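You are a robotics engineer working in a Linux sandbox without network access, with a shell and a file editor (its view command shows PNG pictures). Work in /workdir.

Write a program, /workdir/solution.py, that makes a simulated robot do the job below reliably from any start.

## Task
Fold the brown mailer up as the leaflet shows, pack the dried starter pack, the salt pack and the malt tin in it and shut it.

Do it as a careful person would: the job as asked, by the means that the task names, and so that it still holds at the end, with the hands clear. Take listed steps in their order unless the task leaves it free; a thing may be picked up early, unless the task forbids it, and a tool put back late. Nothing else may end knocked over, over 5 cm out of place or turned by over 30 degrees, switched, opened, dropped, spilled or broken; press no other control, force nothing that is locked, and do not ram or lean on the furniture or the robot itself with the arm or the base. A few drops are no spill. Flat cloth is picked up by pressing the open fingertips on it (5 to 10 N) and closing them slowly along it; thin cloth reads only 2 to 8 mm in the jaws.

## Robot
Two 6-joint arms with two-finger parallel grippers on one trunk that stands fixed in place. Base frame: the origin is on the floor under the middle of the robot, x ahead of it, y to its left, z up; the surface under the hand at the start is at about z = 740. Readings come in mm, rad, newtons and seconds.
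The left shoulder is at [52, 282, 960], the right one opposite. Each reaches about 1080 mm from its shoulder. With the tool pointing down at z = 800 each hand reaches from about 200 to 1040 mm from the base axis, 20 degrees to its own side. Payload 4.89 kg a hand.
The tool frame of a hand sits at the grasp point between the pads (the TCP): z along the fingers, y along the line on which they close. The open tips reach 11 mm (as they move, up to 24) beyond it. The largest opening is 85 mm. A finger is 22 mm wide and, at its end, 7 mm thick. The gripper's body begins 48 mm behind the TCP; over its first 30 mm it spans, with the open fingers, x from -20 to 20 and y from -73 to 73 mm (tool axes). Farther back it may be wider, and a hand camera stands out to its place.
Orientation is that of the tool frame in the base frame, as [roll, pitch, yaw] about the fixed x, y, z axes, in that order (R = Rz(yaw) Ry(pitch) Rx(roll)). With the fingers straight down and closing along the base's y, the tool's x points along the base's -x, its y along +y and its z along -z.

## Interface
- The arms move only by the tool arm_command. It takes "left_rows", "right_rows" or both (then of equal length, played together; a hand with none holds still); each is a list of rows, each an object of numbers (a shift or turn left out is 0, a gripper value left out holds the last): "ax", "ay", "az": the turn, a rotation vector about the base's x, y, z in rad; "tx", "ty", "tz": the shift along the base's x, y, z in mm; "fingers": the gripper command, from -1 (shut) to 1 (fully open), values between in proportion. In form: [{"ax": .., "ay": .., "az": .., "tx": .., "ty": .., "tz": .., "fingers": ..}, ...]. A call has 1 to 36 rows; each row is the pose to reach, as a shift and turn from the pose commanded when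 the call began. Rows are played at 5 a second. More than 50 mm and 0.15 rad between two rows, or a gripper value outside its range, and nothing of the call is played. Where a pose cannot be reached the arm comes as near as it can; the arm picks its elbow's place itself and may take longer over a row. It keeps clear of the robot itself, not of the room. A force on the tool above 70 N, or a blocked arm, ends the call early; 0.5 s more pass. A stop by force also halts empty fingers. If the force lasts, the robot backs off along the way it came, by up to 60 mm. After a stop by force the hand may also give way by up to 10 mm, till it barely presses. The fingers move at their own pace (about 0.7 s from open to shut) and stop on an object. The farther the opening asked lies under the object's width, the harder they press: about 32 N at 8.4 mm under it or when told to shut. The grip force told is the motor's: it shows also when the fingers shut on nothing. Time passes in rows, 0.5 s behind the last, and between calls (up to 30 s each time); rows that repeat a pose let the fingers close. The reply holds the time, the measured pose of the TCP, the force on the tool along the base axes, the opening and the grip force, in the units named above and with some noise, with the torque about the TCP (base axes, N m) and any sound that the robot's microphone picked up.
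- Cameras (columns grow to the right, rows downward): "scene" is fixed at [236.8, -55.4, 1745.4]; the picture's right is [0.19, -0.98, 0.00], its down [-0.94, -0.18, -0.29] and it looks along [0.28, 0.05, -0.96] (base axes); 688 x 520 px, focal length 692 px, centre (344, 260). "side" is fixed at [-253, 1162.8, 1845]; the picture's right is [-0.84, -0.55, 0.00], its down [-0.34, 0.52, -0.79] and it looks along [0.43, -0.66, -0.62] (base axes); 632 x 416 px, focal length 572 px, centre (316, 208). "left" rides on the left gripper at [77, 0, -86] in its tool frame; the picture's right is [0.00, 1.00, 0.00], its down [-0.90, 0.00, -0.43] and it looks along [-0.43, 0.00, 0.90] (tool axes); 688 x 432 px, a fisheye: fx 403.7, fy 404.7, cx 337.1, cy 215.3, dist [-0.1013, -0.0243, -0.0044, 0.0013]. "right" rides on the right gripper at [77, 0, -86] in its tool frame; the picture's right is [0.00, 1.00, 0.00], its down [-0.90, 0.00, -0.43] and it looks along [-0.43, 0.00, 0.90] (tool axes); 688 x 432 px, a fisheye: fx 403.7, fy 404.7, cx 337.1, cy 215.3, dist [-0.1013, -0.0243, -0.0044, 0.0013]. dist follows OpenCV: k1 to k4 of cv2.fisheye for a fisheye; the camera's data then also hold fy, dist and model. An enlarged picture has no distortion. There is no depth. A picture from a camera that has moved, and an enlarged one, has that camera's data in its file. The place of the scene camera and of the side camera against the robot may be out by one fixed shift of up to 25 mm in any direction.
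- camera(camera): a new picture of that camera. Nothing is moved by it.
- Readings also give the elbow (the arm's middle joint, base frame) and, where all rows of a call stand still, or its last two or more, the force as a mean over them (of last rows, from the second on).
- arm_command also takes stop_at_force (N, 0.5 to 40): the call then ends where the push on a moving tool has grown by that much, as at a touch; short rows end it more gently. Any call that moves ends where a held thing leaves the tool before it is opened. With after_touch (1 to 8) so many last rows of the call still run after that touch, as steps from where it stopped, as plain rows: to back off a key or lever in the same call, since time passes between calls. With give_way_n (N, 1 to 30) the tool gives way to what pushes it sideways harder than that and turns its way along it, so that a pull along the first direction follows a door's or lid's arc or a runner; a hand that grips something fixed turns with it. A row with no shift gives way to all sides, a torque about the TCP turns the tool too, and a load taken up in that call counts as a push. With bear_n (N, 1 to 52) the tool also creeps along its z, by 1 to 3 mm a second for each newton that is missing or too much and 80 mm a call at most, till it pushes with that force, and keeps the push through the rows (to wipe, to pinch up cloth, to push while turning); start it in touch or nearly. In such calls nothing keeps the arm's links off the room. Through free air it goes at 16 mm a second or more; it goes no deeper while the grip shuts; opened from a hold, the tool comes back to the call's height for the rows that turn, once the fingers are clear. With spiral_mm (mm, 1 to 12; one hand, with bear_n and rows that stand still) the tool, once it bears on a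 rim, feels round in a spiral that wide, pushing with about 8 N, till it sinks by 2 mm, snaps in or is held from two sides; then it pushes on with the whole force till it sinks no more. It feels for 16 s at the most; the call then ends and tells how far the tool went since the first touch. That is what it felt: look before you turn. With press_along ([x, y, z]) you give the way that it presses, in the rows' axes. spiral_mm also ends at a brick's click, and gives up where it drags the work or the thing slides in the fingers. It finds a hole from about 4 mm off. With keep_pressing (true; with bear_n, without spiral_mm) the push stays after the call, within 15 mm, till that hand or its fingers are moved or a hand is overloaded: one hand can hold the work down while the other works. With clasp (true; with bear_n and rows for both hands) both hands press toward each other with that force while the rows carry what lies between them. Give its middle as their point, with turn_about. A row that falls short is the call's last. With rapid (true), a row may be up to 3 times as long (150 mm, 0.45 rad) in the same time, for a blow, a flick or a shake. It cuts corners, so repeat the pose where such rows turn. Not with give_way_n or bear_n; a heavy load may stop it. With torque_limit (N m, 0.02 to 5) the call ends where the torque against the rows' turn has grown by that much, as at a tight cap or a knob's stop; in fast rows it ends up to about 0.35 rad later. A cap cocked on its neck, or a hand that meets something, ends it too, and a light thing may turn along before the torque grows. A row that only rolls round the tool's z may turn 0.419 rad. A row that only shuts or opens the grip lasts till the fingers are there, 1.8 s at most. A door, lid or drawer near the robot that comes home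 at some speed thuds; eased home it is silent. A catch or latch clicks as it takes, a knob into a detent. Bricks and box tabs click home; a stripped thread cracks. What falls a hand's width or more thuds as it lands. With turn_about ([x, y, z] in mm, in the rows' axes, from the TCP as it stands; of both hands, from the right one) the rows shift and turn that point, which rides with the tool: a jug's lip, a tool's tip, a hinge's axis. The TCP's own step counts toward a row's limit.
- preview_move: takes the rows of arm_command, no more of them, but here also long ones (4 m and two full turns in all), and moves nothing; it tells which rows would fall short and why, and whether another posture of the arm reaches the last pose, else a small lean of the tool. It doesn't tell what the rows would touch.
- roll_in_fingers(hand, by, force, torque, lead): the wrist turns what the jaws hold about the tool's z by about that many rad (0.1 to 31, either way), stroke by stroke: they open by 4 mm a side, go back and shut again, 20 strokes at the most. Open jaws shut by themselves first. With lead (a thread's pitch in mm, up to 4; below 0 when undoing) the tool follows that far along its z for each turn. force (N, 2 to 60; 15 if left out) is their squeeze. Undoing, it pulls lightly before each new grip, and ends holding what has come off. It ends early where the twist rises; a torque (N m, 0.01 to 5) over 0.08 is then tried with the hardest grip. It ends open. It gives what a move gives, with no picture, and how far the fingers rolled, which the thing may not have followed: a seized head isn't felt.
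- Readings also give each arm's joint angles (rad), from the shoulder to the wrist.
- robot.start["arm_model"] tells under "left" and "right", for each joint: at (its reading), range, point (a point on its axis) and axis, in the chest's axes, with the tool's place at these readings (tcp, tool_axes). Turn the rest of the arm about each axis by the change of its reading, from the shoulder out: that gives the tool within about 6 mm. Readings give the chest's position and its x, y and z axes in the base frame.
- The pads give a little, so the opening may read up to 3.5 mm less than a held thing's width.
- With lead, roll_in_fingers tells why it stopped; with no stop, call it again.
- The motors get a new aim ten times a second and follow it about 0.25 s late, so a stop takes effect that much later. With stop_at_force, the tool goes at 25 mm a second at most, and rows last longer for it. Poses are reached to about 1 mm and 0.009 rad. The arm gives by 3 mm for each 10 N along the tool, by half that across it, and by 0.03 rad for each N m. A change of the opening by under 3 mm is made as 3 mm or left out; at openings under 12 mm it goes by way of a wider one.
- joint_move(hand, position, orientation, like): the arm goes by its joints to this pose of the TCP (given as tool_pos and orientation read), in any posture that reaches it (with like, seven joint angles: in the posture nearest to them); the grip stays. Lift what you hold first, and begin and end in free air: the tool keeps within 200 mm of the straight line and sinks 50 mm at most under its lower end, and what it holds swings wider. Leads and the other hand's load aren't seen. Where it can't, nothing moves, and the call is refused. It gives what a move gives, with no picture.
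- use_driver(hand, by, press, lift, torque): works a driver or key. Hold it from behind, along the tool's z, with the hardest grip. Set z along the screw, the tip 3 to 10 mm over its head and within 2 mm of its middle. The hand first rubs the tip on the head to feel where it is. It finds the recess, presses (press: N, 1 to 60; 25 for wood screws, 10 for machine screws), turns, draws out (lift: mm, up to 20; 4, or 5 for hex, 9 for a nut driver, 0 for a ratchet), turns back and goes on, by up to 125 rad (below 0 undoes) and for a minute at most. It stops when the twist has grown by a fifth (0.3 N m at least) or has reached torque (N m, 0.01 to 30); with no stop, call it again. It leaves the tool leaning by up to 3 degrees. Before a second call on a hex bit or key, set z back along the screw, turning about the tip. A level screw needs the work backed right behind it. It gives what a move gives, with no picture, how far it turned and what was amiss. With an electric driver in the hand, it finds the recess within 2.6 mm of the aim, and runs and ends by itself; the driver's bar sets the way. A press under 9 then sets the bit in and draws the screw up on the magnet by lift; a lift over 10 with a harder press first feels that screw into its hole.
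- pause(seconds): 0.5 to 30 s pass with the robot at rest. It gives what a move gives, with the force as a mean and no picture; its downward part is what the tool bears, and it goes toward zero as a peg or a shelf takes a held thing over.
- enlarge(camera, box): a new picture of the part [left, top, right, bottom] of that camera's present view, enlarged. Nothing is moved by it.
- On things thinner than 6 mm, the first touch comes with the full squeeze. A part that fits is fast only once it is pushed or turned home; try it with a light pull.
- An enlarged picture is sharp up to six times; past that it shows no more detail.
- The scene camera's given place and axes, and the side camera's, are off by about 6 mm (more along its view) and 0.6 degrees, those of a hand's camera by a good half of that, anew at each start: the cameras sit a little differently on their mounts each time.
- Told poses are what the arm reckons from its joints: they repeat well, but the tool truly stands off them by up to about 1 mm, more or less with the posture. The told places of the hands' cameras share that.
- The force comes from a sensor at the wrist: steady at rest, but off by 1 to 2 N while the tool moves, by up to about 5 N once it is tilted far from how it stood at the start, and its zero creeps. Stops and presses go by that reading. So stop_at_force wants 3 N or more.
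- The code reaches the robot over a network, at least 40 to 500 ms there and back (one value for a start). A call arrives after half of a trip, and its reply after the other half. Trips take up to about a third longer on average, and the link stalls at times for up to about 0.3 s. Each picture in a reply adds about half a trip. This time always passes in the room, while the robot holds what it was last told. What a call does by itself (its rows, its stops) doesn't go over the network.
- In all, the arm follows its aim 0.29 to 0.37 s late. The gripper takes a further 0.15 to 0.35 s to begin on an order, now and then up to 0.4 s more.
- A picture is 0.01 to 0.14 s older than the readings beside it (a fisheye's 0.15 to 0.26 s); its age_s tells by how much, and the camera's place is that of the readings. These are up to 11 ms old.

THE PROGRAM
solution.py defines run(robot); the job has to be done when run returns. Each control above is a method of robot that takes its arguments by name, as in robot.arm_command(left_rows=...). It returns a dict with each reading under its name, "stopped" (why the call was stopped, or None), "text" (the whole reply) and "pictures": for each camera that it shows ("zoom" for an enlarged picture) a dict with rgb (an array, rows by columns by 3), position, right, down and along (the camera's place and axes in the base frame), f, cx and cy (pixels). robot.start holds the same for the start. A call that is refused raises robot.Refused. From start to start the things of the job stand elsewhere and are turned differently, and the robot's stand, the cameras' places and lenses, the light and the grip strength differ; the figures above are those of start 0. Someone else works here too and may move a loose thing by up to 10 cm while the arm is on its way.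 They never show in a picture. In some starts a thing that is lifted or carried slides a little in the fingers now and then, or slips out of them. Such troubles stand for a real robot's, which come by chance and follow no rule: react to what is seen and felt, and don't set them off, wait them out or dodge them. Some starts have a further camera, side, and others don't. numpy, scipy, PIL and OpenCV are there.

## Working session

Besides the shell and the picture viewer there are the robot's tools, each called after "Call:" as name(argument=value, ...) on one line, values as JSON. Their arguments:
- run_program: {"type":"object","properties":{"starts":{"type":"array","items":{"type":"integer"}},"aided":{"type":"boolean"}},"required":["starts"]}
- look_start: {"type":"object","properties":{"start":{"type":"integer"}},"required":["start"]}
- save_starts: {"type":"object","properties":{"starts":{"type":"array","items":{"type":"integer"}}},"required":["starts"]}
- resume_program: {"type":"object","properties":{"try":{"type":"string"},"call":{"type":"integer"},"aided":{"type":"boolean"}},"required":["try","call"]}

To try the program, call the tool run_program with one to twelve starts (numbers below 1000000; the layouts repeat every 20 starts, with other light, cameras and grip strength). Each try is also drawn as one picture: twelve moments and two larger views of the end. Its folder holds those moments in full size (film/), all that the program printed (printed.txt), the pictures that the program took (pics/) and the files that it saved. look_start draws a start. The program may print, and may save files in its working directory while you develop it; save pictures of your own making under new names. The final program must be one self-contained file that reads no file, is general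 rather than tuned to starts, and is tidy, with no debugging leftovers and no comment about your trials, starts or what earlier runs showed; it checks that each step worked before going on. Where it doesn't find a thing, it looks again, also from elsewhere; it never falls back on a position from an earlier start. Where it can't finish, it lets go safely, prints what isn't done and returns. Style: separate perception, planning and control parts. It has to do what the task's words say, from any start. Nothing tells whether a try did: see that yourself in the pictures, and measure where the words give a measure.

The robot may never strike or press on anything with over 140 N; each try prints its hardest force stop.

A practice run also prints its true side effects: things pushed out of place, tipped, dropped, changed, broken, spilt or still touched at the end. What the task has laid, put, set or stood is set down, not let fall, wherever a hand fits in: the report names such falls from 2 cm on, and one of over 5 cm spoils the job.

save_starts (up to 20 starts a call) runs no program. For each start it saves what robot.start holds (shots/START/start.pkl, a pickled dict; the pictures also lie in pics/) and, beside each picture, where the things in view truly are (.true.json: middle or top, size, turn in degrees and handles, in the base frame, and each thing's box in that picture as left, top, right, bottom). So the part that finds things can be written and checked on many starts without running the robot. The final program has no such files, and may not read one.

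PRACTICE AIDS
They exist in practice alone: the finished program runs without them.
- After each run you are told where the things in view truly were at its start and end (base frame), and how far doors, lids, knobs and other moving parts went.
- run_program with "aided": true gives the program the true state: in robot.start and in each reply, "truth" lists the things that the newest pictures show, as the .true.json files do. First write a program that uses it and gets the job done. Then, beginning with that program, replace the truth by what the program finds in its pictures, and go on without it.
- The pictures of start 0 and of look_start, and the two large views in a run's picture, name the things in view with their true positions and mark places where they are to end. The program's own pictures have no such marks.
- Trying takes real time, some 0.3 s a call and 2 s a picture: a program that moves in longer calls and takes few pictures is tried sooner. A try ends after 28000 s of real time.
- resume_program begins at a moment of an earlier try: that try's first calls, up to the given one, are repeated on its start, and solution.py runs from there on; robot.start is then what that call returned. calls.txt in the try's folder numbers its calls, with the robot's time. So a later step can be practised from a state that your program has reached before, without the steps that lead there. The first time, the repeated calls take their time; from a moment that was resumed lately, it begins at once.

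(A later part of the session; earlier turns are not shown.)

```bash
cd /workdir; cat src/d_control.py src/e_skills.py
```

```text
# ======================================================================================
# Control: moving the two hands
# ======================================================================================

class Hands:
    """Turns paths of tool poses into the robot's rows and keeps the latest readings."""

    def __init__(self, robot):
        self.robot, self.reply = robot, robot.start
        self.arms = {hand: Arm(robot.start, hand) for hand in SIDE}
        self.aim = {hand: self.pose(hand) for hand in SIDE}
        self.clicks = 0

    def pose(self, hand):
        axes = Rotation.from_euler("xyz", self.reply[hand + "_orientation"]).as_matrix()
        return Frame(self.reply[hand + "_tool_pos"], axes)

    def force(self, hand):
        return np.array(self.reply[hand + "_force"], float)

    def opening(self, hand):
        return float(self.reply[hand + "_gripper_width"])

    def wait(self, seconds):
        self.reply = self.robot.pause(seconds=seconds)

    def _steps(self, hand, path, step):
        """Cuts a path of poses, or (pose, opening) pairs, into steps that one row can make."""
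        here, steps = self.aim[hand], []
        for stop in path:
            there, opening = stop if isinstance(stop, tuple) else (stop, None)
            shift = there.origin - here.origin
            spin = Rotation.from_matrix(there.axes @ here.axes.T).as_rotvec()
            count = max(1, int(np.ceil(max(np.linalg.norm(shift) / step, np.linalg.norm(spin) / 0.145) - 1e-6)))
            for part in np.arange(1, count + 1) / count:
                axes = Rotation.from_rotvec(spin * part).as_matrix() @ here.axes
                steps.append((Frame(here.origin + shift * part, axes), opening))
            here = there
        return steps

    def _row(self, hand, pose, opening):
        start = self.aim[hand]
        spin = Rotation.from_matrix(pose.axes @ start.axes.T).as_rotvec()
        row = dict(zip(("tx", "ty", "tz", "ax", "ay", "az"), map(float, np.r_[pose.origin - start.origin, spin])))
        if opening is not None:
            row["fingers"] = float(np.clip(opening / 42.5 - 1, -1, 1))
        return row

    def play(self, paths, step=48.0, **options):
        """Moves the hands along their paths together; returns why it stopped early, or None."""
        steps = {hand: self._steps(hand, path, step) for hand, path in paths.items()}
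        first, count = 0, max(map(len, steps.values()))
        while first < count:
            part = {hand: [each[min(i, len(each) - 1)] for i in range(first, min(first + 36, count))]
                    for hand, each in steps.items()}
            rows = {hand + "_rows": [self._row(hand, *each) for each in part[hand]] for hand in part}
            self.reply = self.robot.arm_command(**rows, **options)
            self.clicks += "click" in self.reply["text"]
            stopped = self.reply["stopped"]
            if not stopped:
                self.aim.update({hand: part[hand][-1][0] for hand in part})
                first += 36
                continue
            self.aim = {hand: self.pose(hand) for hand in SIDE}
            if "left the tool" not in stopped:
                return stopped
            first += int(re.search(r"row (\d+)", stopped).group(1)) - 1
            rest = {hand: each[min(first, len(each) - 1):] for hand, each in steps.items()}
            return self.play(rest, step, **options)
        return None

    def move(self, hand, path, step=48.0):
        stopped = self.play({hand: path}, step)
        if stopped:
            raise Trouble(f"the {hand} hand was stopped: {stopped}")

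    def travel(self, hand, path, step=48.0, within=8.0):
        """A move that ends in free air, where the reading of the pose can be taken as the aim."""
        self.move(hand, path, step)
        miss = np.linalg.norm(self.pose(hand).origin - self.aim[hand].origin)
        self.aim[hand] = self.pose(hand)
        if miss > within:
            raise Trouble(f"the {hand} hand fell {miss:.0f} mm short")

    def swing(self, hand, pose, opening=None):
        """Travels straight to a pose, the wrist turning the way round that its joints allow."""
        path = self.arms[hand].transit(np.array(self.reply[hand + "_joint angles"])[Arm.JOINTS], self.aim[hand], pose)
        self.travel(hand, [(each, opening) for each in path])

    def press(self, hand, touch, force):
        """Goes down past the pose `touch`, where the hand meets something, until it bears `force`."""
        along = touch.axes[:, 2]
        give = -0.18 * UP - 0.13 * along * along[2]  # mm for each N; the arm is softer along the tool
        free = self.force(hand)[2]
        pose = touch.moved(give * force)
        self.move(hand, [touch.moved(UP * 2), pose], step=12)
        for _ in range(3):
            missing = force - (self.force(hand)[2] - free)
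            if abs(missing) < max(1.2, 0.2 * force):
                break
            pose = pose.moved(give * missing)
            self.move(hand, [pose])
        return pose

    def grip(self, hand, opening):
        self.move(hand, [(self.aim[hand], opening)] * 6)
        return self.opening(hand)


def panel_point(hinge, out, angle, radius):
    """A point on the outer face of a panel that has swung up by `angle`."""
    return (hinge + UP * CARD / 2 + radius * (out * cos(angle) + UP * sin(angle))
            + CARD / 2 * (out * sin(angle) - UP * cos(angle)))


def finger_at(point, toward, axes, opening, behind=0.0):
    """The tool pose with the tip of the finger on the side `toward` at `point`, `behind` its pad's face."""
    across = unit(axes[:, 1] * (axes[:, 1] @ toward))
    return tip_at(point - across * (opening / 2 + behind), axes, opening)


class Folder:
    """The motions that fold and fill the mailer. Their poses are in the mailer's frame, `box`."""

    def __init__(self, hands):
        self.hands, self.box = hands, None
        self.doing = dict.fromkeys(SIDE, "waiting")
        self.way_out = {}
        self.last_moved = None
        self.taken_from = None

    # --- coming and going ---

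    def _placed(self, hand, path):
        if self.doing[hand] not in ("pinching", "pressing"):
            self.doing[hand] = "moving"
        self.last_moved = hand
        return [(self.box * p[0], p[1]) if isinstance(p, tuple) else self.box * p for p in path]

    def move(self, hand, path, step=48.0):
        self.hands.move(hand, self._placed(hand, path), step)

    def travel(self, hand, path, step=48.0):
        self.hands.travel(hand, self._placed(hand, path), step)

    def here(self, hand):
        return self.box.inverse() * self.hands.aim[hand]

    def swing(self, hand, pose, opening=None):
        self.hands.swing(hand, self._placed(hand, [pose])[0], opening)

    def aside(self, hand):
        """Takes a hand out of the scene camera's view and of the other arm's way."""
        if self.doing[hand] != "aside":
            self.hands.swing(hand, ASIDE[hand])
            self.doing[hand] = "aside"

    def park(self, hand, before=()):
        """Takes a hand to its side of the mailer, where its camera looks at that."""
        if before:
            self.travel(hand, before)
        if self.doing[hand] != "parked":
            self.hands.swing(hand, park_pose(hand, self.box))
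            self.doing[hand] = "parked"

    def release(self, hand, opening=32):
        """Lets go of the mailer and draws the hand clear of it."""
        eased = self.box.inverse() * self.hands.pose(hand)
        if self.doing[hand] == "pinching":
            self.move(hand, [(eased, opening)] * 4)
        elif self.doing[hand] == "pressing" and self.hands.opening(hand) > 20:
            self.move(hand, [(eased, 85)] * 3)
        way = self.way_out.pop(hand, [-eased.axes[:, 2] * far for far in (8, 90)])
        self.doing[hand] = "moving"
        self.travel(hand, [eased.moved(shift) for shift in way])

    def let_go(self, hand):
        if self.doing[hand] not in ("waiting", "aside", "parked"):
            self.release(hand)
        self.park(hand)

    def clear(self):
        """Puts down what is held and takes both hands away, wherever they were stopped."""
        if self.taken_from is not None:
            self.put_back()
        for hand in sorted(SIDE, key=lambda each: (self.doing[each] != "moving", each != self.last_moved)):
            if self.doing[hand] not in ("waiting", "aside", "parked") and self.hands.pose(hand).origin[2] < TABLE + 250:
                self.release(hand, 60)
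                here = self.hands.aim[hand]
                self.hands.travel(hand, [here.moved(UP * max(0, TABLE + 240 - here.origin[2]))], within=120)
            self.aside(hand)

    # --- holding ---

    def hold_down(self, hand, point, axes, opening=0, force=28):
        touch = tip_against(point, -UP, axes, opening)
        self.swing(hand, touch.moved(UP * 70).drawn_back(30), opening)
        self.travel(hand, [touch.moved(UP * 10)], step=30)
        self.doing[hand] = "pressing"
        self.hands.press(hand, self.box * touch, force)

    def hold_side(self, hand):
        s = SIDE[hand]
        self.hold_down(hand, vec(s * 178, 0, CARD), stance(s * U, s * 22), 70, 24)

    def pinch(self, hand):
        """Shuts the fingers on a panel. Where they stall on it askew, they shut again while the hand rises."""
        self.doing[hand] = "pinching"
        here = self.here(hand)
        self.hands.grip(hand, 0)
        for _ in range(2):
            if self.hands.opening(hand) > 4:
                self.move(hand, [(here, 13)] * 3 + [(here.moved(UP * z), 0) for z in (-2, 0, 2, 4, 4, 4)])
        if not 1.2 < self.hands.opening(hand) < 4.6:
            raise Trouble(f"the {hand} hand did not get hold of the card")

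    def take_front(self, hand, pinch, angle):
        """Pinches the front wall, which leans out at `angle`. The hand rises with its edge, or it would jam against the table."""
        out, rise = -V * 18 * cos(angle), UP * WALL * (1 - sin(angle))
        low = pinch.moved(out - rise)
        self.swing(hand, pinch.moved(out).drawn_back(100), 50 + 40 * cos(angle))
        self.travel(hand, [low], step=30)
        self.doing[hand] = "pinching"
        closing = [(low.moved(rise * part), 24 * (1 - part)) for part in np.arange(5) / 4]
        self.move(hand, closing[:1] * 3 + closing + [pinch])
        self.pinch(hand)

    def hold_front(self, hand, angle=86):
        if self.doing[hand] != "pinching":
            s = SIDE[hand]
            self.take_front(hand, wall_pinch(s * 45, s * U, s * 17, 88), angle)
            self.hands.press(hand, self.hands.aim[hand], 5)

    def hold_under_flap(self, hand):
        """Pinches the front wall from the front, as the folded flap and wing bar the way from above."""
        if self.doing[hand] == "pinching":
            return
        s = SIDE[hand]
        pinch, way = wall_pinch(s * 24, s * U, 0, 88), [UP * 36, vec(0, -55, 40), vec(s * 50, -80, 110)]
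        self.swing(hand, pinch.moved(way[-1]), 30)
        self.travel(hand, [pinch.moved(shift) for shift in way[1::-1]] + [pinch], step=30)
        self.way_out[hand] = way
        self.pinch(hand)
        self.hands.press(hand, self.hands.aim[hand], 5)

    def hold_back(self, hand, slack):
        """Pinches the top of the lid and stands the back wall, which leans at `slack`, upright by it.

        The lid is tipped back a little, or the rolling side wall would catch on its wing."""
        s = SIDE[hand]

        def pose(wall, lid):
            crease = vec(s * 45, HALF_DEPTH, CARD / 2) + WALL * vec(0, cos(wall), sin(wall))
            return Frame(crease, turn(U, wall + lid - 90)) * tip_at(vec(0, 0, 93), stance(s * U, s * 10), CARD)

        above = pose(slack, 1).drawn_back(100)
        self.swing(hand, above.moved(vec(s * 60, -110, 0)), 80)
        self.travel(hand, [above, pose(slack, 1)], step=35)
        self.pinch(hand)
        sunk = self.hands.press(hand, self.hands.aim[hand], 5).origin - (self.box * pose(slack, 1)).origin
        self.move(hand, [pose(a, np.interp(a, (slack - 1, 90.5), (1, -2))).moved(UP * sunk[2]) for a in sweep(slack, 90.5, 4)])

    def back_stop(self):
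        """Sets the left fingertips behind the box, so that it can't slide away from the other hand."""
        stop = tip_against(vec(0, HALF_DEPTH + CARD / 2, 26), -V, stance(-V, 0, 66))
        self.park("left")
        self.swing("left", stop.drawn_back(150).moved(UP * 30), 0)
        self.travel("left", [stop.drawn_back(50), stop.moved(V * 6)], step=30)
        self.doing["left"] = "pressing"
        self.way_out["left"] = [V * 8, V * 8 - stop.axes[:, 2] * 150 + UP * 30]
        self.move("left", [stop.moved(-V)])

    def carry(self, hand, route):
        """Slides the mailer, which this hand pinches, through the frames of a route."""
        if route:
            pinch = self.here(hand)
            self.hands.move(hand, [frame * pinch.moved(UP * 2) for frame in [self.box, *route]] + [route[-1] * pinch], step=25)
            if self.hands.opening(hand) < 1.2:
                raise Trouble("the mailer slipped out of the fingers")
            self.box = route[-1]

    # --- front and back wall ---

    def drag(self, distance):
        """Draws the flat blank away from the robot under the right fingertips, which slip a little."""
        way = U @ self.box.axes
        self.hold_down("right", BLANK_MIDDLE + way * 40 + UP * CARD, self.box.axes.T @ stance(-V), 0, 32)
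        self.move("right", [self.here("right").moved(way * distance * 1.15)], step=12)

    def prise_front_wall(self, hand, u, squeeze):
        """Presses the fingertips against the flat wall's edge, carries it up by friction, then pushes it on."""
        hinge = vec(u, -HALF_DEPTH, 0)
        pose = lambda a, r: tip_against(panel_point(hinge, -V, a, r), V, PRISING)
        beside = pose(0, WALL + 7)
        self.swing(hand, beside.moved(UP * 110), 0)
        self.travel(hand, [beside.moved(UP * 10)], step=30)
        free = self.hands.force(hand) @ self.box.axes[:, 1]
        down = self.box.inverse() * self.hands.press(hand, self.box * beside, 2.0)
        advance = 9.0
        while True:
            self.move(hand, [down.moved(V * advance)] * 2, step=4)
            missing = squeeze + self.hands.force(hand) @ self.box.axes[:, 1] - free
            if missing < 2:
                break
            advance += min(missing / 3.0, 4.0)
            if advance > 28:
                raise Trouble("the front wall's edge was not felt")
        interference = squeeze / 3.5
        hinge = hinge + V * (advance - 7 - interference)
        path = [pose(a, WALL - interference) for a in np.r_[sweep(3, 24, 3), sweep(29, 44, 5)]]
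        self.move(hand, path + [pose(42, WALL), pose(36, WALL + 6), pose(12, WALL + 8)])
        low = lambda a: pose(a, WALL).moved(-UP * np.interp(a, (4, 24, 90), (0, 18, 13)))
        self.move(hand, [low(a) for a in sweep(8, 88, 8)] + [pose(a, 48) for a in sweep(96, 115, 8)])
        back = [pose(a, 48) for a in sweep(115, 90, 13)] + [low(a) for a in (76, 60, 44)]
        self.travel(hand, back + [low(44).moved(vec(0, -15, 90))])

    def slide(self, hand, side, route, angle):
        """Takes the blank by its half-raised front wall and slides it along a route."""
        self.take_front(hand, slide_pinch(side), angle)
        recoil = Frame(V * 11, np.eye(3))  # let go, the wall springs back and pushes the blank off the fingers
        self.carry(hand, route[:-1] + [route[-1] * recoil.inverse()])
        self.release(hand, 72)
        self.box = route[-1]

    def fold_front_wall(self, angle, top):
        """Bends the front wall far over, as it springs back a good part of the way."""
        pose = lambda a: wall_pinch(45, U, 17, a)
        self.hold_front("right", angle)
        sunk = UP * (self.here("right").origin[2] - pose(88).origin[2])
        self.move("right", [pose(a).moved(sunk) for a in sweep(88, top, 6)])
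        self.hands.wait(20)
        self.move("right", [pose(a).moved(sunk) for a in sweep(top, 88, 8)])

    def scoop(self, hand, point, axes, pivot, heel, pitch):
        """Slides the shut fingers under a flat panel while the other hand tips the mailer up by its front wall."""
        holder, under = OTHER[hand], tip_at(point, axes)
        outside = under.moved(-unit(axes[:, 2] * vec(1, 1, 0)) * 60)
        level, about = self.here(holder), vec(SIDE[holder] * pivot, -HALF_DEPTH, 0)
        spin = turn(V, SIDE[holder] * heel) @ turn(U, pitch)
        self.move(holder, [Frame(about + spin @ (level.origin - about), spin @ level.axes)], step=15)
        try:
            self.swing(hand, outside.moved(UP * 60), 0)
            self.travel(hand, [outside, under], step=40)
        finally:
            self.move(holder, [level], step=15)

    def fold_back_wall(self, top):
        """Swings back wall, lid and flap up together, and far over."""
        hinge = vec(-54, HALF_DEPTH, 0)
        axes = lambda a: turn(UP, -np.interp(a, (75, 140), (12, 55))) @ stance(U, -60)
        pose = lambda a: tip_against(panel_point(hinge, V, a, 184), -V * sin(a) + UP * cos(a), axes(a))
        self.hold_front("right")
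        self.scoop("left", vec(-54, 238, 13), axes(0), 200, 15, 16)
        self.release("right", 44)
        self.hold_down("right", vec(8, 2, CARD), stance(0.4 * U - V, 22, -16))
        self.move("left", [pose(a) for a in np.r_[sweep(12, 96, 7), sweep(84, 36, 12)]])
        self.release("right")
        self.hold_side("right")
        self.move("left", [pose(a) for a in sweep(44, top, 8)])
        self.hands.wait(20)
        back = [pose(a) for a in sweep(top, 60, 13)]
        self.park("left", back + [back[-1].moved(vec(-150, 0, 20))])
        self.let_go("right")

    # --- ears and wings ---

    def _fold_in(self, hand, hinge, end, radius, lean, lean_back, top, slack):
        """Swings an ear or wing round its upright crease; `end` is 1 at the back and -1 at the front.

        The hand leans no more than it must, since that brings the wrist down toward the things on the table."""
        s, foot, spin = SIDE[hand], vec(0, end * HALF_DEPTH, CARD / 2), turn(U, -end * slack)
        wall = Frame(foot - spin @ foot, spin)

        def pose(a):
            along, push = vec(s * cos(a), -end * sin(a), 0), vec(-s * sin(a), -end * cos(a), 0)
            axes = turn(UP, s * end * np.interp(a, (0, 50, 120), (8, 0, -lean_back))) @ stance(-V, s * lean)
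            return wall * tip_against(hinge + radius * along - push * CARD / 2, push, axes)

        self.travel(hand, [(pose(-28).drawn_back(80).moved(UP * 15), 0), pose(-28).drawn_back(35), pose(-28)])
        self.move(hand, [pose(a) for a in sweep(-15, top, 14)])
        self.hands.wait(3)
        self.park(hand, [pose(a) for a in sweep(top, 55, 22)] + [pose(55).drawn_back(18)])

    def fold_ear(self, hand, end):
        hinge = vec(SIDE[hand] * EAR_HINGE, end * HALF_DEPTH, 22)
        lean, lean_back, slack = (58, 24, 8) if end > 0 else (46, 12, 2)
        self._fold_in(hand, hinge, end, 37, lean, lean_back, 160, slack)

    def fold_wing(self, hand, top):
        self._fold_in(hand, vec(SIDE[hand] * WING_HINGE, HALF_DEPTH + 2, 104), 1, 39, 55, 18, top, 0)

    # --- side walls ---

    def raise_side(self, hand):
        s = SIDE[hand]
        hinge, out = vec(s * HALF_LENGTH, -26, 0), s * U
        axes = lambda a: turn(UP, np.interp(a, (20, 70), (28 if hand == "right" else 0, 0))) @ stance(-out, s * 47)
        pose = lambda a: tip_against(panel_point(hinge, out, a, 104), -out * sin(a) + UP * cos(a), axes(a))
        self.scoop(hand, hinge + out * 104 + UP * 13, axes(0), 120, 12, 4)
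        self.move(hand, [pose(a) for a in sweep(18, 98, 10)] + [pose(98)] * 3)
        self.park(hand, [pose(a) for a in sweep(98, 50, 16)] + [pose(50).moved(out * 80)])

    def roll(self, hand, raised, bent):
        """Stands the outer wall up and rolls the inner one over the ears, from the angles at which they rest."""
        s, gap = SIDE[hand], 52.0

        def pose(outer, top):
            """The inner fingertip on the inner wall; it keeps its place there, as sliding would curl the finger."""
            way = lambda a: vec(s * cos(a), 0, sin(a))
            touch = (vec(s * HALF_LENGTH, -4, CARD / 2) + WALL * way(outer) + 7 * way(outer + min(top, 90))
                     + 37 * way(outer + top) + CARD / 2 * way(outer + top - 90))
            axes = stance(-V, s * np.interp(outer + top, (90, 180, 244), (32, 22, 0)), -10)
            return finger_at(touch, -s * U, axes, gap, np.interp(outer + top, (130, 190), (PAD_THICKNESS, 0)))

        start = pose(raised - 11, bent)
        self.travel(hand, [(start.moved(vec(s * 55, 0, 40)), gap), start.moved(vec(s * 40, 0, 0))])
        path = [pose(a, bent) for a in sweep(raised, 90, 8)] + [pose(90, a) for a in sweep(bent + 10, 154, 8)]
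        free = self.hands.force(hand)
        self.move(hand, path, step=9)
        if np.linalg.norm(self.hands.force(hand) - free) > 14:
            raise Trouble(f"the {hand} inner wall jammed")
        self.doing[hand] = "pinching"

    def seat(self, hand):
        """Squeezes the doubled wall and works it down until its tab clicks into the slot.

        The tab rides up on the base on its way there, and too hard a squeeze takes it past the slot."""
        pinch = lambda z, width=10: tip_at(vec(SIDE[hand] * (95 - width / 2), -4, z), stance(-V, 0, -10), width)
        clicks = self.hands.clicks
        for count, squeeze in enumerate((5, 3, 5, 2, 6, 4, 0)):
            if count == 2:  # the ear of a slack front wall props the side wall up
                self.let_go(OTHER[hand])
                self.hold_front(OTHER[hand], 84)
            self.move(hand, [(pinch(14), 14)] * 5 if count else [(pinch(28, 22), 22)] * 5)
            self.move(hand, [pinch(28)] + [(pinch(min(z, 31)), squeeze) for z in range(28, 36)])
            if self.hands.opening(hand) > 11:
                self.move(hand, [(pinch(min(z, 35)), 0) for z in range(31, 39)])
            self.move(hand, [pinch(14)] * 2, step=3)
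            if self.hands.clicks > clicks:
                self.move(hand, [((self.box.inverse() * self.hands.pose(hand)).moved(-UP), 0)] * 6)
                return
        raise Trouble(f"the {hand} tab did not click into its slot")

    # --- packing, with the right hand ---

    def hover(self, pose):
        self.swing("right", self.box.inverse() * pose, 85)
        self.hands.wait(0.5)

    def holds(self, width):
        return abs(self.hands.opening("right") - width) < 3.6

    def pick(self, grasp, width):
        """Takes a thing across its width; `grasp` is the tool's pose in the base frame."""
        self.hands.swing("right", grasp.moved(UP * 40), width + 22)
        if self.hands.play({"right": [grasp]}, stop_at_force=12):
            raise Trouble("something was in the fingers' way")
        self.hands.grip("right", width - 6)
        if not self.holds(width):
            self.hands.grip("right", width + 22)
            raise Trouble("the thing was not where the fingers closed")
        self.taken_from = grasp
        self.hands.travel("right", [grasp.moved(UP * 45)], step=30)

    def put_back(self):
        grasp, self.taken_from = self.taken_from, None
        here = self.hands.aim["right"]
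        self.hands.travel("right", [here.moved(UP * max(0, TABLE + 110 - here.origin[2]))])
        self.hands.swing("right", grasp.moved(UP * 60))
        self.hands.play({"right": [grasp]}, stop_at_force=6)
        self.hands.grip("right", self.hands.opening("right") + 20)

    def put(self, down, width):
        """Carries the held thing over the right wall and sets it down with the tool at `down`."""
        beside = Frame(vec(215, -15, down.origin[2] + 42), down.axes)
        self.swing("right", beside)
        for path in ([beside.moved(vec(-45, 0, 40)), down.moved(vec(0, -5, 80))], [down.moved(UP * 26)], []):
            if not self.holds(width):
                self.taken_from = None
                raise Trouble("the thing slipped out of the fingers")
            if path:
                self.travel("right", path, step=35)
        self.hands.play({"right": [self.box * down] * 2}, stop_at_force=6)
        self.hands.grip("right", width + 5)
        self.taken_from = None
        self.move("right", [down.moved(UP * 26)], step=15)

    def shove(self, first, last, axes):
        """Pushes a thing's face along the floor of the box with the shut fingers."""
        way = unit(last - first)
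        pose = lambda p: tip_against(p + UP * 15, way, axes)
        self.move("right", [(self.here("right"), 0)] * 4 + [pose(first - way * 8).moved(UP * 22), pose(first - way * 8)], step=15)
        self.move("right", [pose(last)] * 2, step=6)
        self.move("right", [pose(last - way * 6), pose(last - way * 6).moved(UP * 24)], step=15)

    def leave_box(self):
        up = self.here("right").moved(vec(0, -8, 60))
        self.park("right", [up, up.moved(vec(150, -30, 20))])

    # --- the lid ---

    def fold_flap(self):
        """Creases the flap only so far that it still springs against the front wall and holds the lid."""
        crease, gap = vec(-62, HALF_DEPTH + 2, CARD / 2 + WALL + LID), 9.0
        pose = lambda a: tip_at(crease + turn(U, a) @ vec(0, 0, 33), turn(U, a) @ np.column_stack([UP, -V, U]), gap)
        self.travel("left", [(Frame(vec(-230, 0, 190), stance(-V, -60)), 40), pose(0).drawn_back(110), pose(0)])
        self.hands.grip("left", gap)
        self.move("left", [pose(a) for a in np.r_[sweep(0, 112, 8), sweep(112, 48, 8)]])
        self.hands.grip("left", 34)
        self.park("left", [pose(48).drawn_back(110)])

    def tuck_in(self):
        """Brings the lid down with the flap bent so far that it passes behind the front wall."""
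        hinge, gap = vec(10, HALF_DEPTH, CARD / 2 + WALL), 44.0

        def pose(lid, flap):
            """The front finger's tip on the flap while the rear finger's lies on the lid."""
            lid_axes, flap_axes = turn(U, lid), turn(U, lid + flap)
            crease = hinge + lid_axes @ vec(0, 0, LID)
            on_flap = crease + flap_axes @ vec(0, CARD / 2, 32)
            inward, down = lid_axes @ V, lid_axes @ -UP
            depth = CARD / 2 - (on_flap - crease) @ inward
            on_lid = on_flap + inward * depth + down * np.sqrt(gap ** 2 - depth ** 2)
            across = unit(on_lid - on_flap)
            return tip_at((on_lid + on_flap) / 2, np.column_stack([U, -across, np.cross(U, -across)]), gap)

        above = lambda v, z: finger_at(hinge + vec(0, v, z), -V, stance(U), gap)
        self.swing("right", above(-177, 195), gap)
        self.travel("right", [above(-15, 175)])
        free = self.hands.force("right")[2]
        self.move("right", [above(-15, 140), above(-18, 125), above(-30, 113), above(-45, 95), pose(32, 108), pose(40, 114)], step=12)
        for bend in (117, 125, 133):
            self.move("right", [pose(46, bend), pose(51, bend)], step=8)
            self.move("right", [pose(a, bend - 0.3 * (a - 56)) for a in sweep(54, 66, 2)] + [pose(66, bend - 3)] * 2)
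            if self.hands.force("right")[2] - free < 7:
                break
        else:
            raise Trouble("the flap did not go in")
        self.move("right", [on_lid(66.5, *each) for each in zip(np.linspace(-21, -6, 9), np.linspace(48, 80, 9))])

    def press_lid(self, first):
        """Presses the lid shut from the angle `first` with one finger, and holds it so for a while."""
        self.move("right", [on_lid(first)] * 2 + [on_lid(a) for a in sweep(first + 3, 94, 3)])
        self.hands.wait(10)
        self.park("right", [(on_lid(94)[0].moved(UP * z), 85) for z in (3, 8, 80)])


def on_lid(angle, lean=-6, opening=80):
    """The tool pose, with its opening, in which the rear fingertip lies on the lid."""
    point = vec(10, HALF_DEPTH, CARD / 2 + WALL) + turn(U, angle) @ vec(0, CARD / 2, 58)
    return finger_at(point, V, stance(U, 0, lean), opening), opening
```

```bash
cd /workdir; cat src/f_job.py src/c_plan.py; cat exp/s7.py; cat rep/res.py
```

```text
# ======================================================================================
# The job: each step is done, looked at and, if need be, done again
# ======================================================================================

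# For each thing: the hand's lean, the grip's place along it and below its top, where in the box it is
# set down, and how far it is then pushed toward its side wall to leave room for the last one.
PACKING = {
    "malt tin": dict(lean=20, along=0, depth=11, u=22, v=21, push=31),
    "dried starter pack": dict(lean=7, along=0, depth=11, u=-22, v=-2, push=-28),
    "salt pack": dict(lean=6, along=-11, depth=9, u=5, v=2, push=0),
}
TRIES = 3


class Job:
    def __init__(self, robot):
        self.hands, self.eyes = Hands(robot), Eyes(robot)
        self.folder, self.planner = Folder(self.hands), Planner(self.hands.arms)
        self.places = {}
        self.station = None
        self.steps = [
            ("finding the blank and the things", self.survey),
            ("raising the front and back walls", self.fold_walls),
            ("folding in the ears", self.fold_ears),
            ("raising the outer side walls", self.raise_sides),
            ("locking the side walls", self.lock_sides),
            ("packing the three things", self.pack_all),
            ("folding the lid's flap and wings", self.fold_lid),
            ("shutting the lid", self.shut),
        ]

    def do(self):
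        while self.steps:
            self.steps[0][1]()
            self.steps.pop(0)
        self.folder.clear()

    # --- looking and trying again ---

    @property
    def box(self):
        return self.folder.box

    def angle(self, crease):
        return self.eyes.tracker.angle(crease)

    def shape(self):
        return mailer_faces(self.eyes.tracker.state[Tracker.ANGLES])[::2]

    def look(self, *creases):
        cameras = [hand for hand in SIDE if self.folder.doing[hand] == "parked"]
        self.folder.box = self.eyes.measure_mailer(self.box, cameras, creases)

    def look_afresh(self, *creases):
        """Clears the hands away and finds the mailer again, wherever it now lies."""
        self.folder.clear()
        try:
            self.look(*creases)
        except Trouble:
            self.folder.box = self.eyes.seek_mailer()
            self.look(*creases)

    def attempt(self, action, done, creases=()):
        """Repeats an action, which is told the number of its try, until it is seen to be done."""
        for count in range(TRIES):
            try:
                action(count)
                if done():
                    return
                self.look_afresh(*creases)
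                if done():
                    return
                reason = "it did not come out as it should"
            except Trouble as trouble:
                reason = str(trouble)
                self.look_afresh(*creases)
            print(f"{self.steps[0][0]}: {reason}")
        raise Trouble(reason)

    def fold(self, action, *wanted):
        """Attempts an action after which each crease of the (crease, usual angle, least angle) given has to stand."""
        creases = [crease for crease, _, _ in wanted]
        done = lambda: all(self.angle(crease) >= least for crease, _, least in wanted)

        def act(count):
            action(count)
            for crease, usual, _ in wanted:
                self.eyes.tracker.expect(crease, usual, 5.0)
            self.look(*creases)

        self.attempt(act, done, creases)

    def hold(self, hand, under_flap=False):
        """Has this hand hold the mailer at its station by the front wall, and the other one wait beside it."""
        folder = self.folder
        folder.let_go(OTHER[hand])
        if folder.doing[hand] != "pinching":
            folder.let_go(hand)
            self.look("front")
            if under_flap:
                folder.hold_under_flap(hand)
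            else:
                folder.hold_front(hand, self.angle("front"))
            self.eyes.tracker.expect("front", 88, 2.0)
            self.look()
        route = self.planner.route(self.box, self.station, self.shape())
        if route:
            folder.aside(OTHER[hand])
            folder.carry(hand, route)
            folder.park(OTHER[hand])
            self.look()

    def choose_station(self, stage):
        self.station = self.planner.station(stage, self.box, self.shape())

    # --- the steps ---

    def survey(self):
        for count in range(TRIES):
            try:
                return self.gauge()
            except Trouble as trouble:
                reason = str(trouble)
                print(f"{self.steps[0][0]}: {reason}")
        raise Trouble(reason)

    def gauge(self):
        """Looks at the blank with all cameras, to learn how these sit, and maps the table."""
        eyes, folder = self.eyes, self.folder
        eyes.tracker = Tracker()
        folder.clear()
        folder.box = rough = eyes.seek_mailer()
        first = True
        for hand in SIDE:
            for pose in self.planner.viewpoints(hand, rough):
                folder.swing(hand, rough.inverse() * pose)
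                self.hands.wait(0.5)
                eyes.gauge_hand(hand, rough, first)
                first = False
            folder.aside(hand)
        again = eyes.seek_mailer()
        if first or np.linalg.norm(again.origin - rough.origin) > 9 or abs(wrap(again.yaw - rough.yaw)) > 4:
            raise Trouble("the blank was moved")
        eyes.gauge_scene(again)
        folder.box = eyes.tracker.frame
        self.map_table()

    def map_table(self):
        """With both hands aside: where the things lie and where the table is free."""
        views = [self.eyes.view(camera) for camera in CAMERAS]
        self.places = {name: self.eyes.seek_thing(name) for name in self.places or THINGS}
        things = [each[0].world(thing_outline(name, 0)) for name, each in self.places.items() if each]
        self.planner.table = TableMap(views, self.eyes.tracker.outlines(), things)

    def fold_walls(self):
        folder = self.folder

        def prise(count):
            for _ in range(3):
                overhang = self.planner.overhang(self.box.world(PRISING_SPOT))
                if overhang > 0:
                    folder.drag(overhang + 8)
                    self.look_afresh()
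            planned = self.box
            lifter, u, axes = self.planner.prise(planned)
            folder.hold_down(OTHER[lifter], HOLDING_SPOT, axes, 0, 42 + 3 * count)
            self.look()
            if np.linalg.norm(self.box.origin - planned.origin) > 15:
                raise Trouble("the blank was moved")
            folder.prise_front_wall(lifter, u, 19 + 2 * count)
            folder.clear()

        def slide(count):
            self.map_table()
            self.choose_station("walls")
            for _ in range(3):
                if not self.at_station():
                    route = self.planner.route(self.box, self.station, self.shape())
                    folder.slide(*self.planner.slide(self.box, route), self.angle("front"))
                    self.look_afresh("front")

        def front(count):
            folder.let_go("left")
            folder.fold_front_wall(self.angle("front"), 145 + 3 * count)

        def back(count):
            folder.fold_back_wall(145 + 5 * count)

        self.fold(prise, ("front", 58, 35))
        self.attempt(slide, self.at_station, ["front"])
        self.fold(front, ("front", 88, 70))
        self.fold(back, ("back", 78, 62), ("front", 84, 66))

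    def at_station(self):
        return np.linalg.norm(self.box.origin - self.station.origin) < 25 and abs(wrap(self.box.yaw - self.station.yaw)) < 6

    def fold_ears(self):
        self.choose_station("sides")
        for hand in SIDE:
            def ears(count):
                self.hold(OTHER[hand])
                self.folder.fold_ear(hand, 1)
                self.folder.fold_ear(hand, -1)

            self.fold(ears, (f"{hand} back ear", 88, 60), (f"{hand} front ear", 88, 60))

    def raise_sides(self):
        for hand in ("right", "left"):
            def side(count):
                self.hold(OTHER[hand])
                self.folder.raise_side(hand)

            self.fold(side, (f"{hand} outer", 45, 28))

    def lock_sides(self):
        folder, tracker = self.folder, self.eyes.tracker
        for hand in ("right", "left"):
            creases = [f"{hand} {name}" for name in ("outer", "top", "inner")]

            def lock(count):
                folder.let_go(hand)
                if folder.doing[OTHER[hand]] != "pinching":
                    folder.let_go(OTHER[hand])
                    self.look("back")
                    folder.hold_back(OTHER[hand], min(self.angle("back"), 90))
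                    tracker.expect("back", 90, 2.0)
                    self.look()
                bent = self.angle(creases[1]) + self.angle(creases[2])
                folder.roll(hand, self.angle(creases[0]), bent if bent > 20 else 0)
                for crease, sprung_back in zip(creases, (52, 42, 66)):
                    tracker.expect(crease, sprung_back, 5.0)
                folder.seat(hand)
                folder.let_go(OTHER[hand])
                for crease in [*creases, "front", "back", f"{hand} front ear", f"{hand} back ear"]:
                    tracker.expect(crease, 90, 2.0)

            if hand == "right":
                folder.let_go("right")
            self.fold(lock, *zip(creases, (90, 89, 91), (80, 60, 60)))
            tracker.locked |= {*creases, "front", "back"}
        folder.let_go("left")

    def pack_all(self):
        for name in PACKING:
            self.pack(name, **PACKING[name])
        self.places = {}

    def find_thing(self, name, grip):
        """The thing's exact place, from close by; where it isn't as last seen, the whole table is searched."""
        def from_above(places):
            for place in places:
                for _ in range(3):
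                    self.folder.hover(self.planner.grasp(name, place, grip).moved(UP * 100))
                    near, place = place, self.eyes.measure_thing(name, place, "right")
                    if place is None:
                        break
                    if np.linalg.norm(place.origin - near.origin) < 25:
                        return place
            return None

        place = from_above(self.places[name][:1])
        if place is None:
            self.folder.clear()
            self.eyes.view("scene")
            seen = [self.eyes.measure_thing(name, each, "scene") for each in self.eyes.seek_thing(name)]
            seen = [each for each in seen if each]
            if not seen:
                raise Trouble(f"the {name} was not found")
            place = from_above(seen) or seen[0]
        self.places[name] = [place]
        return place

    def pack(self, name, lean, along, depth, u, v, push):
        folder, width, axes = self.folder, THINGS[name][0], stance(-V, 0, -lean)
        grip = tip_at(vec(0, along, THING_HEIGHT - depth), axes, width)
        inside = lambda: self.eyes.sees_inside(name, self.box)

        def stow(count):
            if count and inside():
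                return
            folder.pick(self.planner.grasp(name, self.find_thing(name, grip), grip), width)
            self.look()
            folder.put(grip.moved(vec(u, v, CARD)), width)
            if push:
                face = vec(u - np.sign(push) * width / 2, v + along, 0)
                folder.shove(face, face + U * push, axes)
            folder.leave_box()

        self.attempt(stow, inside)

    def fold_lid(self):
        folder = self.folder
        folder.clear()
        self.planner.table = TableMap([self.eyes.view(camera) for camera in CAMERAS], self.eyes.tracker.outlines(), [])
        self.choose_station("lid")

        def flap(count):
            self.hold("right")
            folder.fold_flap()

        self.fold(flap, ("flap", 46, 25))
        for hand in SIDE:
            def wing(count):
                self.hold(OTHER[hand], under_flap=True)
                folder.fold_wing(hand, 166 + 5 * count)

            self.fold(wing, (f"{hand} wing", 93, 84))

    def shut(self):
        folder = self.folder
        self.station = Frame.level(*self.station.origin, 0)

        def close(count):
            if self.angle("lid") < 20:
                if not self.at_station():
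                    self.hold("left", under_flap=True)
                    folder.clear()
                    self.look()
                folder.back_stop()
                self.look()
                folder.tuck_in()
                folder.press_lid(66.5)
            elif self.angle("flap") > 80 and self.angle("lid") > 60:
                folder.swing("right", on_lid(self.angle("lid"))[0].moved(UP * 60), 80)
                folder.press_lid(self.angle("lid") - 6)
            else:
                raise Trouble("the flap lies outside the front wall")
            folder.let_go("left")

        self.fold(close, ("lid", 91, 85), ("flap", 88, 75))


def run(robot):
    job = Job(robot)
    try:
        job.do()
        print("The mailer is folded, packed and shut.")
    except (Trouble, robot.Refused) as trouble:
        print(f"Stopped: {trouble}. Not done: {'; '.join(name for name, _ in job.steps) or 'clearing the hands'}.")
        try:
            job.folder.clear()
        except (Trouble, robot.Refused) as trouble:
            print(f"The hands could not be taken clear: {trouble}.")


ASIDE = {"left": Frame((200, 770, TABLE + 300), stance(V - 0.5 * U, -12, 24)),
         "right": Frame((430, -660, TABLE + 300), stance(-V - 0.3 * U))}


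def park_pose(hand, box):
    s = SIDE[hand]
    return Frame.level(*box.origin, -90) * tip_at(vec(s * 250, -10, 180), stance(s * U - 0.3 * V, s * 36))


def wall_pinch(u, camera, lean, angle):
    """The tool pose that pinches the front wall when that stands at `angle`."""
    foot, spin = vec(0, -HALF_DEPTH, CARD / 2), turn(U, 90 - angle)
    return Frame(foot - spin @ foot, spin) * tip_at(vec(u, -HALF_DEPTH, 36), stance(camera, lean), CARD)


def slide_pinch(side):
    return wall_pinch(side * 28, side * U, 0, 86)


def patch(u_first, u_last, v_first, v_last):
    return np.array([(u_first, v_first, 0), (u_last, v_first, 0), (u_last, v_last, 0), (u_first, v_last, 0)], float)


BLANK_MIDDLE = vec(0, 77, 0)
PRISING, PRISING_SPOT, HOLDING_SPOT = stance(-V, 0, 3), vec(0, -131, 0), vec(0, 20, CARD)

# For each stage: the area in which both arms reach all round the mailer, and the room that the hands need there.
STATIONS = {
    "walls": ([(316, 130), (316, 250), (420, 320), (480, 320), (480, 110), (340, 110)], [patch(-220, 30, 200, 300)]),
    "sides": ([(433, 275), (450, 330), (500, 330), (500, 275)],
              [patch(-245, 245, -100, 130), patch(-290, 290, -36, -16), patch(-380, 380, -40, -10), patch(-150, 150, 0, 160)]),
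    "lid": ([(415, 180), (415, 240), (450, 260), (500, 250), (500, 180)], [patch(-160, 160, -130, 150)]),
}


class Planner:
    """Chooses poses and routes from the arms' reach and the map of the table."""

    def __init__(self, arms):
        self.arms, self.table = arms, None

    def viewpoints(self, hand, box):
        """Poses from which this hand's camera sees the whole blank, from two sides."""
        middle, arm = box.world(BLANK_MIDDLE), self.arms[hand]
        home = unit((arm.points[0] - middle) * (1, 1, 0))
        poses = [Frame(middle + 30 * home + 67 * way + UP * 310, stance(way)) for way in (turn(UP, a) @ home for a in (-75, 75))]
        return [pose for pose in poses if arm.follow([pose])]

    def _room_behind(self, capsules):
        """How far an arm keeps from the leaflet, which leans away from it."""
        ends, radii = np.vstack(capsules[:2]), np.tile(capsules[2], 2)
        return np.min(self.table.back + np.minimum(0.4 * (ends[:, 2] - TABLE), 150) - ends[:, 0] - radii)

    def overhang(self, point):
        """How much too near the table's edge this point is for a fingertip to stand there."""
        column = np.clip(int(self.table.cells(point)[0]), 0, self.table.edge.shape[1] - 1)
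        return self.table.edge[0, column] + 18 - point[0]

    def prise(self, box):
        """Which hand lifts the front wall, where along its edge, and how the other hand leans as it holds the base."""
        options = []
        for lifter, u in product(SIDE, (28, -28, 60, -60)):
            arm, holder = self.arms[lifter], self.arms[OTHER[lifter]]
            path = [box * tip_at(PRISING_SPOT + (u, v, z), PRISING) for v, z in ((0, 110), (0, 0), (91, 45))]
            lifting = [arm.capsules(joints) for joints in arm.follow(path)]
            if len(lifting) < len(path) or self.overhang(path[1].origin) > 0:
                continue
            for azimuth, side in product(range(10, 180, 20), (1, -1)):
                lean = vec(cos(azimuth), sin(azimuth), 0)
                axes = turn(np.cross(UP, lean), 30) @ stance(side * lean)
                reached = holder.follow([box * tip_at(HOLDING_SPOT + UP * z, axes) for z in (90, 0)])
                if len(reached) == 2:
                    holding = holder.capsules(reached[-1])
                    apart = min(gaps(holding, each).min() for each in lifting)
                    behind = min(map(self._room_behind, [holding, *lifting]))
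                    options.append((min(apart, 65) + 2 * min(behind, 15) - abs(u) / 10 + side, lifter, u, axes))
        if not options:
            raise Trouble("the blank is out of reach")
        return max(options, key=lambda option: option[0])[1:]

    def _costs(self, outlines, yaw, pivot):
        """For each cell of the map, how bad it is to have the mailer's point `pivot` there."""
        table, spin = self.table, turn(UP, yaw)
        shapes = [((each - pivot) @ spin.T)[:, 1::-1] / table.CELL for each in outlines]
        half = int(np.abs(np.vstack(shapes)).max()) + 1
        room = cv2.erode(table.clearance, paint([each + half for each in shapes], (2 * half + 1,) * 2), borderType=cv2.BORDER_REPLICATE)
        support = table.SPOTS[..., 0] - (spin @ pivot)[0] - table.edge
        return (np.maximum(24 - room, 0) ** 2 + np.maximum(80 - support, 0) ** 2) / 50

    def _strain(self, points):
        """How awkward it is for the better placed arm to reach down to these points."""
        left, right = self.arms["left"], self.arms["right"]
        away = lambda point: np.linalg.norm((points - point)[..., :2], axis=-1)
        shoulder = left.forward(left.solve(ASIDE["left"]))[1][1]
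        with_right = np.max([np.abs(away(right.points[0]) - 580) - 280, 225 - away(shoulder)], 0)
        by_deck = np.maximum(ROBOT_FRONT + 85 - points[..., 0], 0)
        return np.maximum(np.minimum(with_right, 345 - away(left.points[0])), by_deck) ** 2 / 10

    def station(self, stage, box, outlines):
        """Where the mailer is to lie for a stage of the work."""
        (corners, room), spots = STATIONS[stage], self.table.SPOTS
        costs = np.linalg.norm(spots[..., :2] - np.mean(corners, 0), axis=-1) / 200
        costs += 2 * self._costs(outlines, -90, np.zeros(3)) + sum(self._costs([each], -90, np.zeros(3)) for each in room)
        costs[paint([self.table.cells(np.insert(corners, 2, 0, axis=1))], costs.shape) == 0] = np.inf
        return Frame.level(*spots.reshape(-1, 3)[np.argmin(costs)], -90)

    def route(self, box, goal, outlines):
        """Frames through which the mailer slides and turns to the goal, keeping off all else and on the table."""
        if np.linalg.norm(goal.origin - box.origin) < 12 and abs(wrap(goal.yaw - box.yaw)) < 3:
            return []
        outlines = outlines + [patch(-90, 90, -125, 0)]
        corners = np.vstack(outlines)
        pivot = vec(0, (corners[:, 1].min() + corners[:, 1].max()) / 2, 0)
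        yaws, part = np.arange(0, 360, 10), np.s_[10:-20:2, 50:-30:2]
        spots = self.table.SPOTS[part]
        costs = 1 + np.array([self._costs(outlines, yaw, pivot)[part] + self._strain(spots + turn(UP, yaw) @ (-V * HALF_DEPTH - pivot))
                              for yaw in yaws])
        nodes = np.arange(costs.size).reshape(costs.shape)
        links = []
        for k, i, j in product((0, 1), (-1, 0, 1), (-1, 0, 1)):
            here = nodes[:, 1:-1, 1:-1].ravel()
            there = np.roll(nodes, (k, i, j), (0, 1, 2))[:, 1:-1, 1:-1].ravel()
            if (k, i, j) > (0, 0, 0):
                links.append((np.linalg.norm((2 * k, i, j)) * (costs.flat[here] + costs.flat[there]), here, there))
        lengths, heres, theres = map(np.concatenate, zip(*links))

        def node(frame):
            nearest = np.argmin(np.linalg.norm(spots - frame.world(pivot), axis=-1))
            return nodes[int(round(frame.yaw / 10)) % len(yaws)].flat[nearest]

        graph = sparse.csr_matrix((lengths, (heres, theres)), (costs.size,) * 2)
        onward = dijkstra(graph, directed=False, indices=node(goal), return_predecessors=True)[1]
        frames, at = [], onward[node(box)]
        while at >= 0 and at != node(goal):
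            k, i, j = np.unravel_index(at, costs.shape)
            frames.append(Frame.level(*(spots[i, j] - turn(UP, yaws[k]) @ pivot), yaws[k]))
            at = onward[at]
        return frames + [goal]

    def slide(self, box, route):
        """The hand and side of the wall that take the blank farthest along a route, and that part of the route."""
        options = []
        for hand, side in product(("right", "left"), (1, -1)):
            pinch = slide_pinch(side)
            idle = self.arms[OTHER[hand]]
            path = [box * pinch.moved(UP * 100)] + [frame * pinch for frame in [box, *route]]
            reached = self.arms[hand].follow(path, other_arm=idle.capsules(idle.solve(ASIDE[OTHER[hand]])))
            options.append((hand, side, route[:max(0, len(reached) - 2)]))
        hand, side, part = max(options, key=lambda option: len(option[2]))
        if not part:
            raise Trouble("neither hand can slide the blank")
        return hand, side, part

    def grasp(self, name, thing, grip):
        """Of the ways to take a thing with the tool at `grip` in its frame, the handiest for the right arm."""
        arm, options = self.arms["right"], []
        for spin in range(0, 360, 180 if THINGS[name][1] else 30):
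            pose = thing * Frame.level(0, 0, 0, spin) * grip
            reached = arm.follow([pose.moved(UP * 110), pose])
            if len(reached) == 2:
                cramp = max(0, 50 - arm.own_gap(arm.capsules(reached[-1])))
                options.append((abs(wrap(thing.yaw + spin + 90)) + 8 * cramp, pose))
        if not options:
            raise Trouble(f"the {name} is out of reach")
        return min(options, key=lambda option: option[0])[1]
def exp(j,spy):
    F,H=j.folder,j.hands; F.doing.update(left='aside',right='pressing'); F.clear()
    def test(h,x,y,yaw):
        b=Frame.level(x,y,740,yaw); p=b*tip_at(vec(0,0,.57),PRISING); out=[]; way=b.axes[:,1]
        H.swing(h,p.moved(UP*40),0)
        for path in ([p.moved(UP*10),p.moved(UP*2),p.moved(-UP*1.8)],[p.moved(way*v-UP*1.8) for v in(3,6,9,12,15,15)]):
            st=H.play({h:path},12); out.append((st or '')[8:16]+str(H.force(h)))
            if st: break
        H.play({h:[p.moved(UP*40)]}); H.aim[h]=H.pose(h)
        spy.say(h,x,y,yaw,*out)
    for a in [(315,346,-108),(315,346,-60),(315,346,-90),(315,346,-150),(358,479,-108),(450,560,-108),(600,520,-108),(265,194,-108),(260,100,-108)]: test('left',*a)
    F.doing['left']='moving'; F.clear()
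    for a in [(260,100,-108),(265,194,-108),(315,346,-108),(315,346,-90)]: test('right',*a)
"""res.py rundir call exp.py: builds solution.py for a resume at that call (a look's last picture); exp.py defines exp(j,spy)."""
import sys,pickle,numpy as np,subprocess
d,n,exp=sys.argv[1],int(sys.argv[2]),sys.argv[3]; lay=int(d.split('start')[1])%20
st=pickle.load(open(f'/workdir/shots/{lay}/start.pkl','rb')); S=pickle.load(open(d+'/saved.pkl','rb')); state=[s for s in S if s['n']>n][0]['state']
L=lambda x:{k:L(v) for k,v in x.items()} if isinstance(x,dict) else np.array(x).tolist()
open('/tmp/x_res.py','w').write(f'''
INJ={L({k:st[k] for k in('arm_model','chest position','chest axes')})!r}
STATE={state.round(3).tolist()!r}
{open(exp).read()}
def run(robot):
    spy=Spy(robot); r=robot.pause(seconds=0.5); spy.start={{**r,**INJ}}; j=_Job(spy); spy.watch(j); k=j.eyes.tracker; k.state[:]=STATE; k.covariance[22:,22:]*=0.05; j.folder.box=k.frame; j.station=k.frame
    try: exp(j,spy)
    except Exception: spy.say(traceback.format_exc()[-400:])
    finally: pickle.dump(spy.saved,open('saved.pkl','wb')); spy.say('end',spy.state(True))
''')
subprocess.run(['/workdir/mk','src/x_dev.py','/tmp/x_res.py'])
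```

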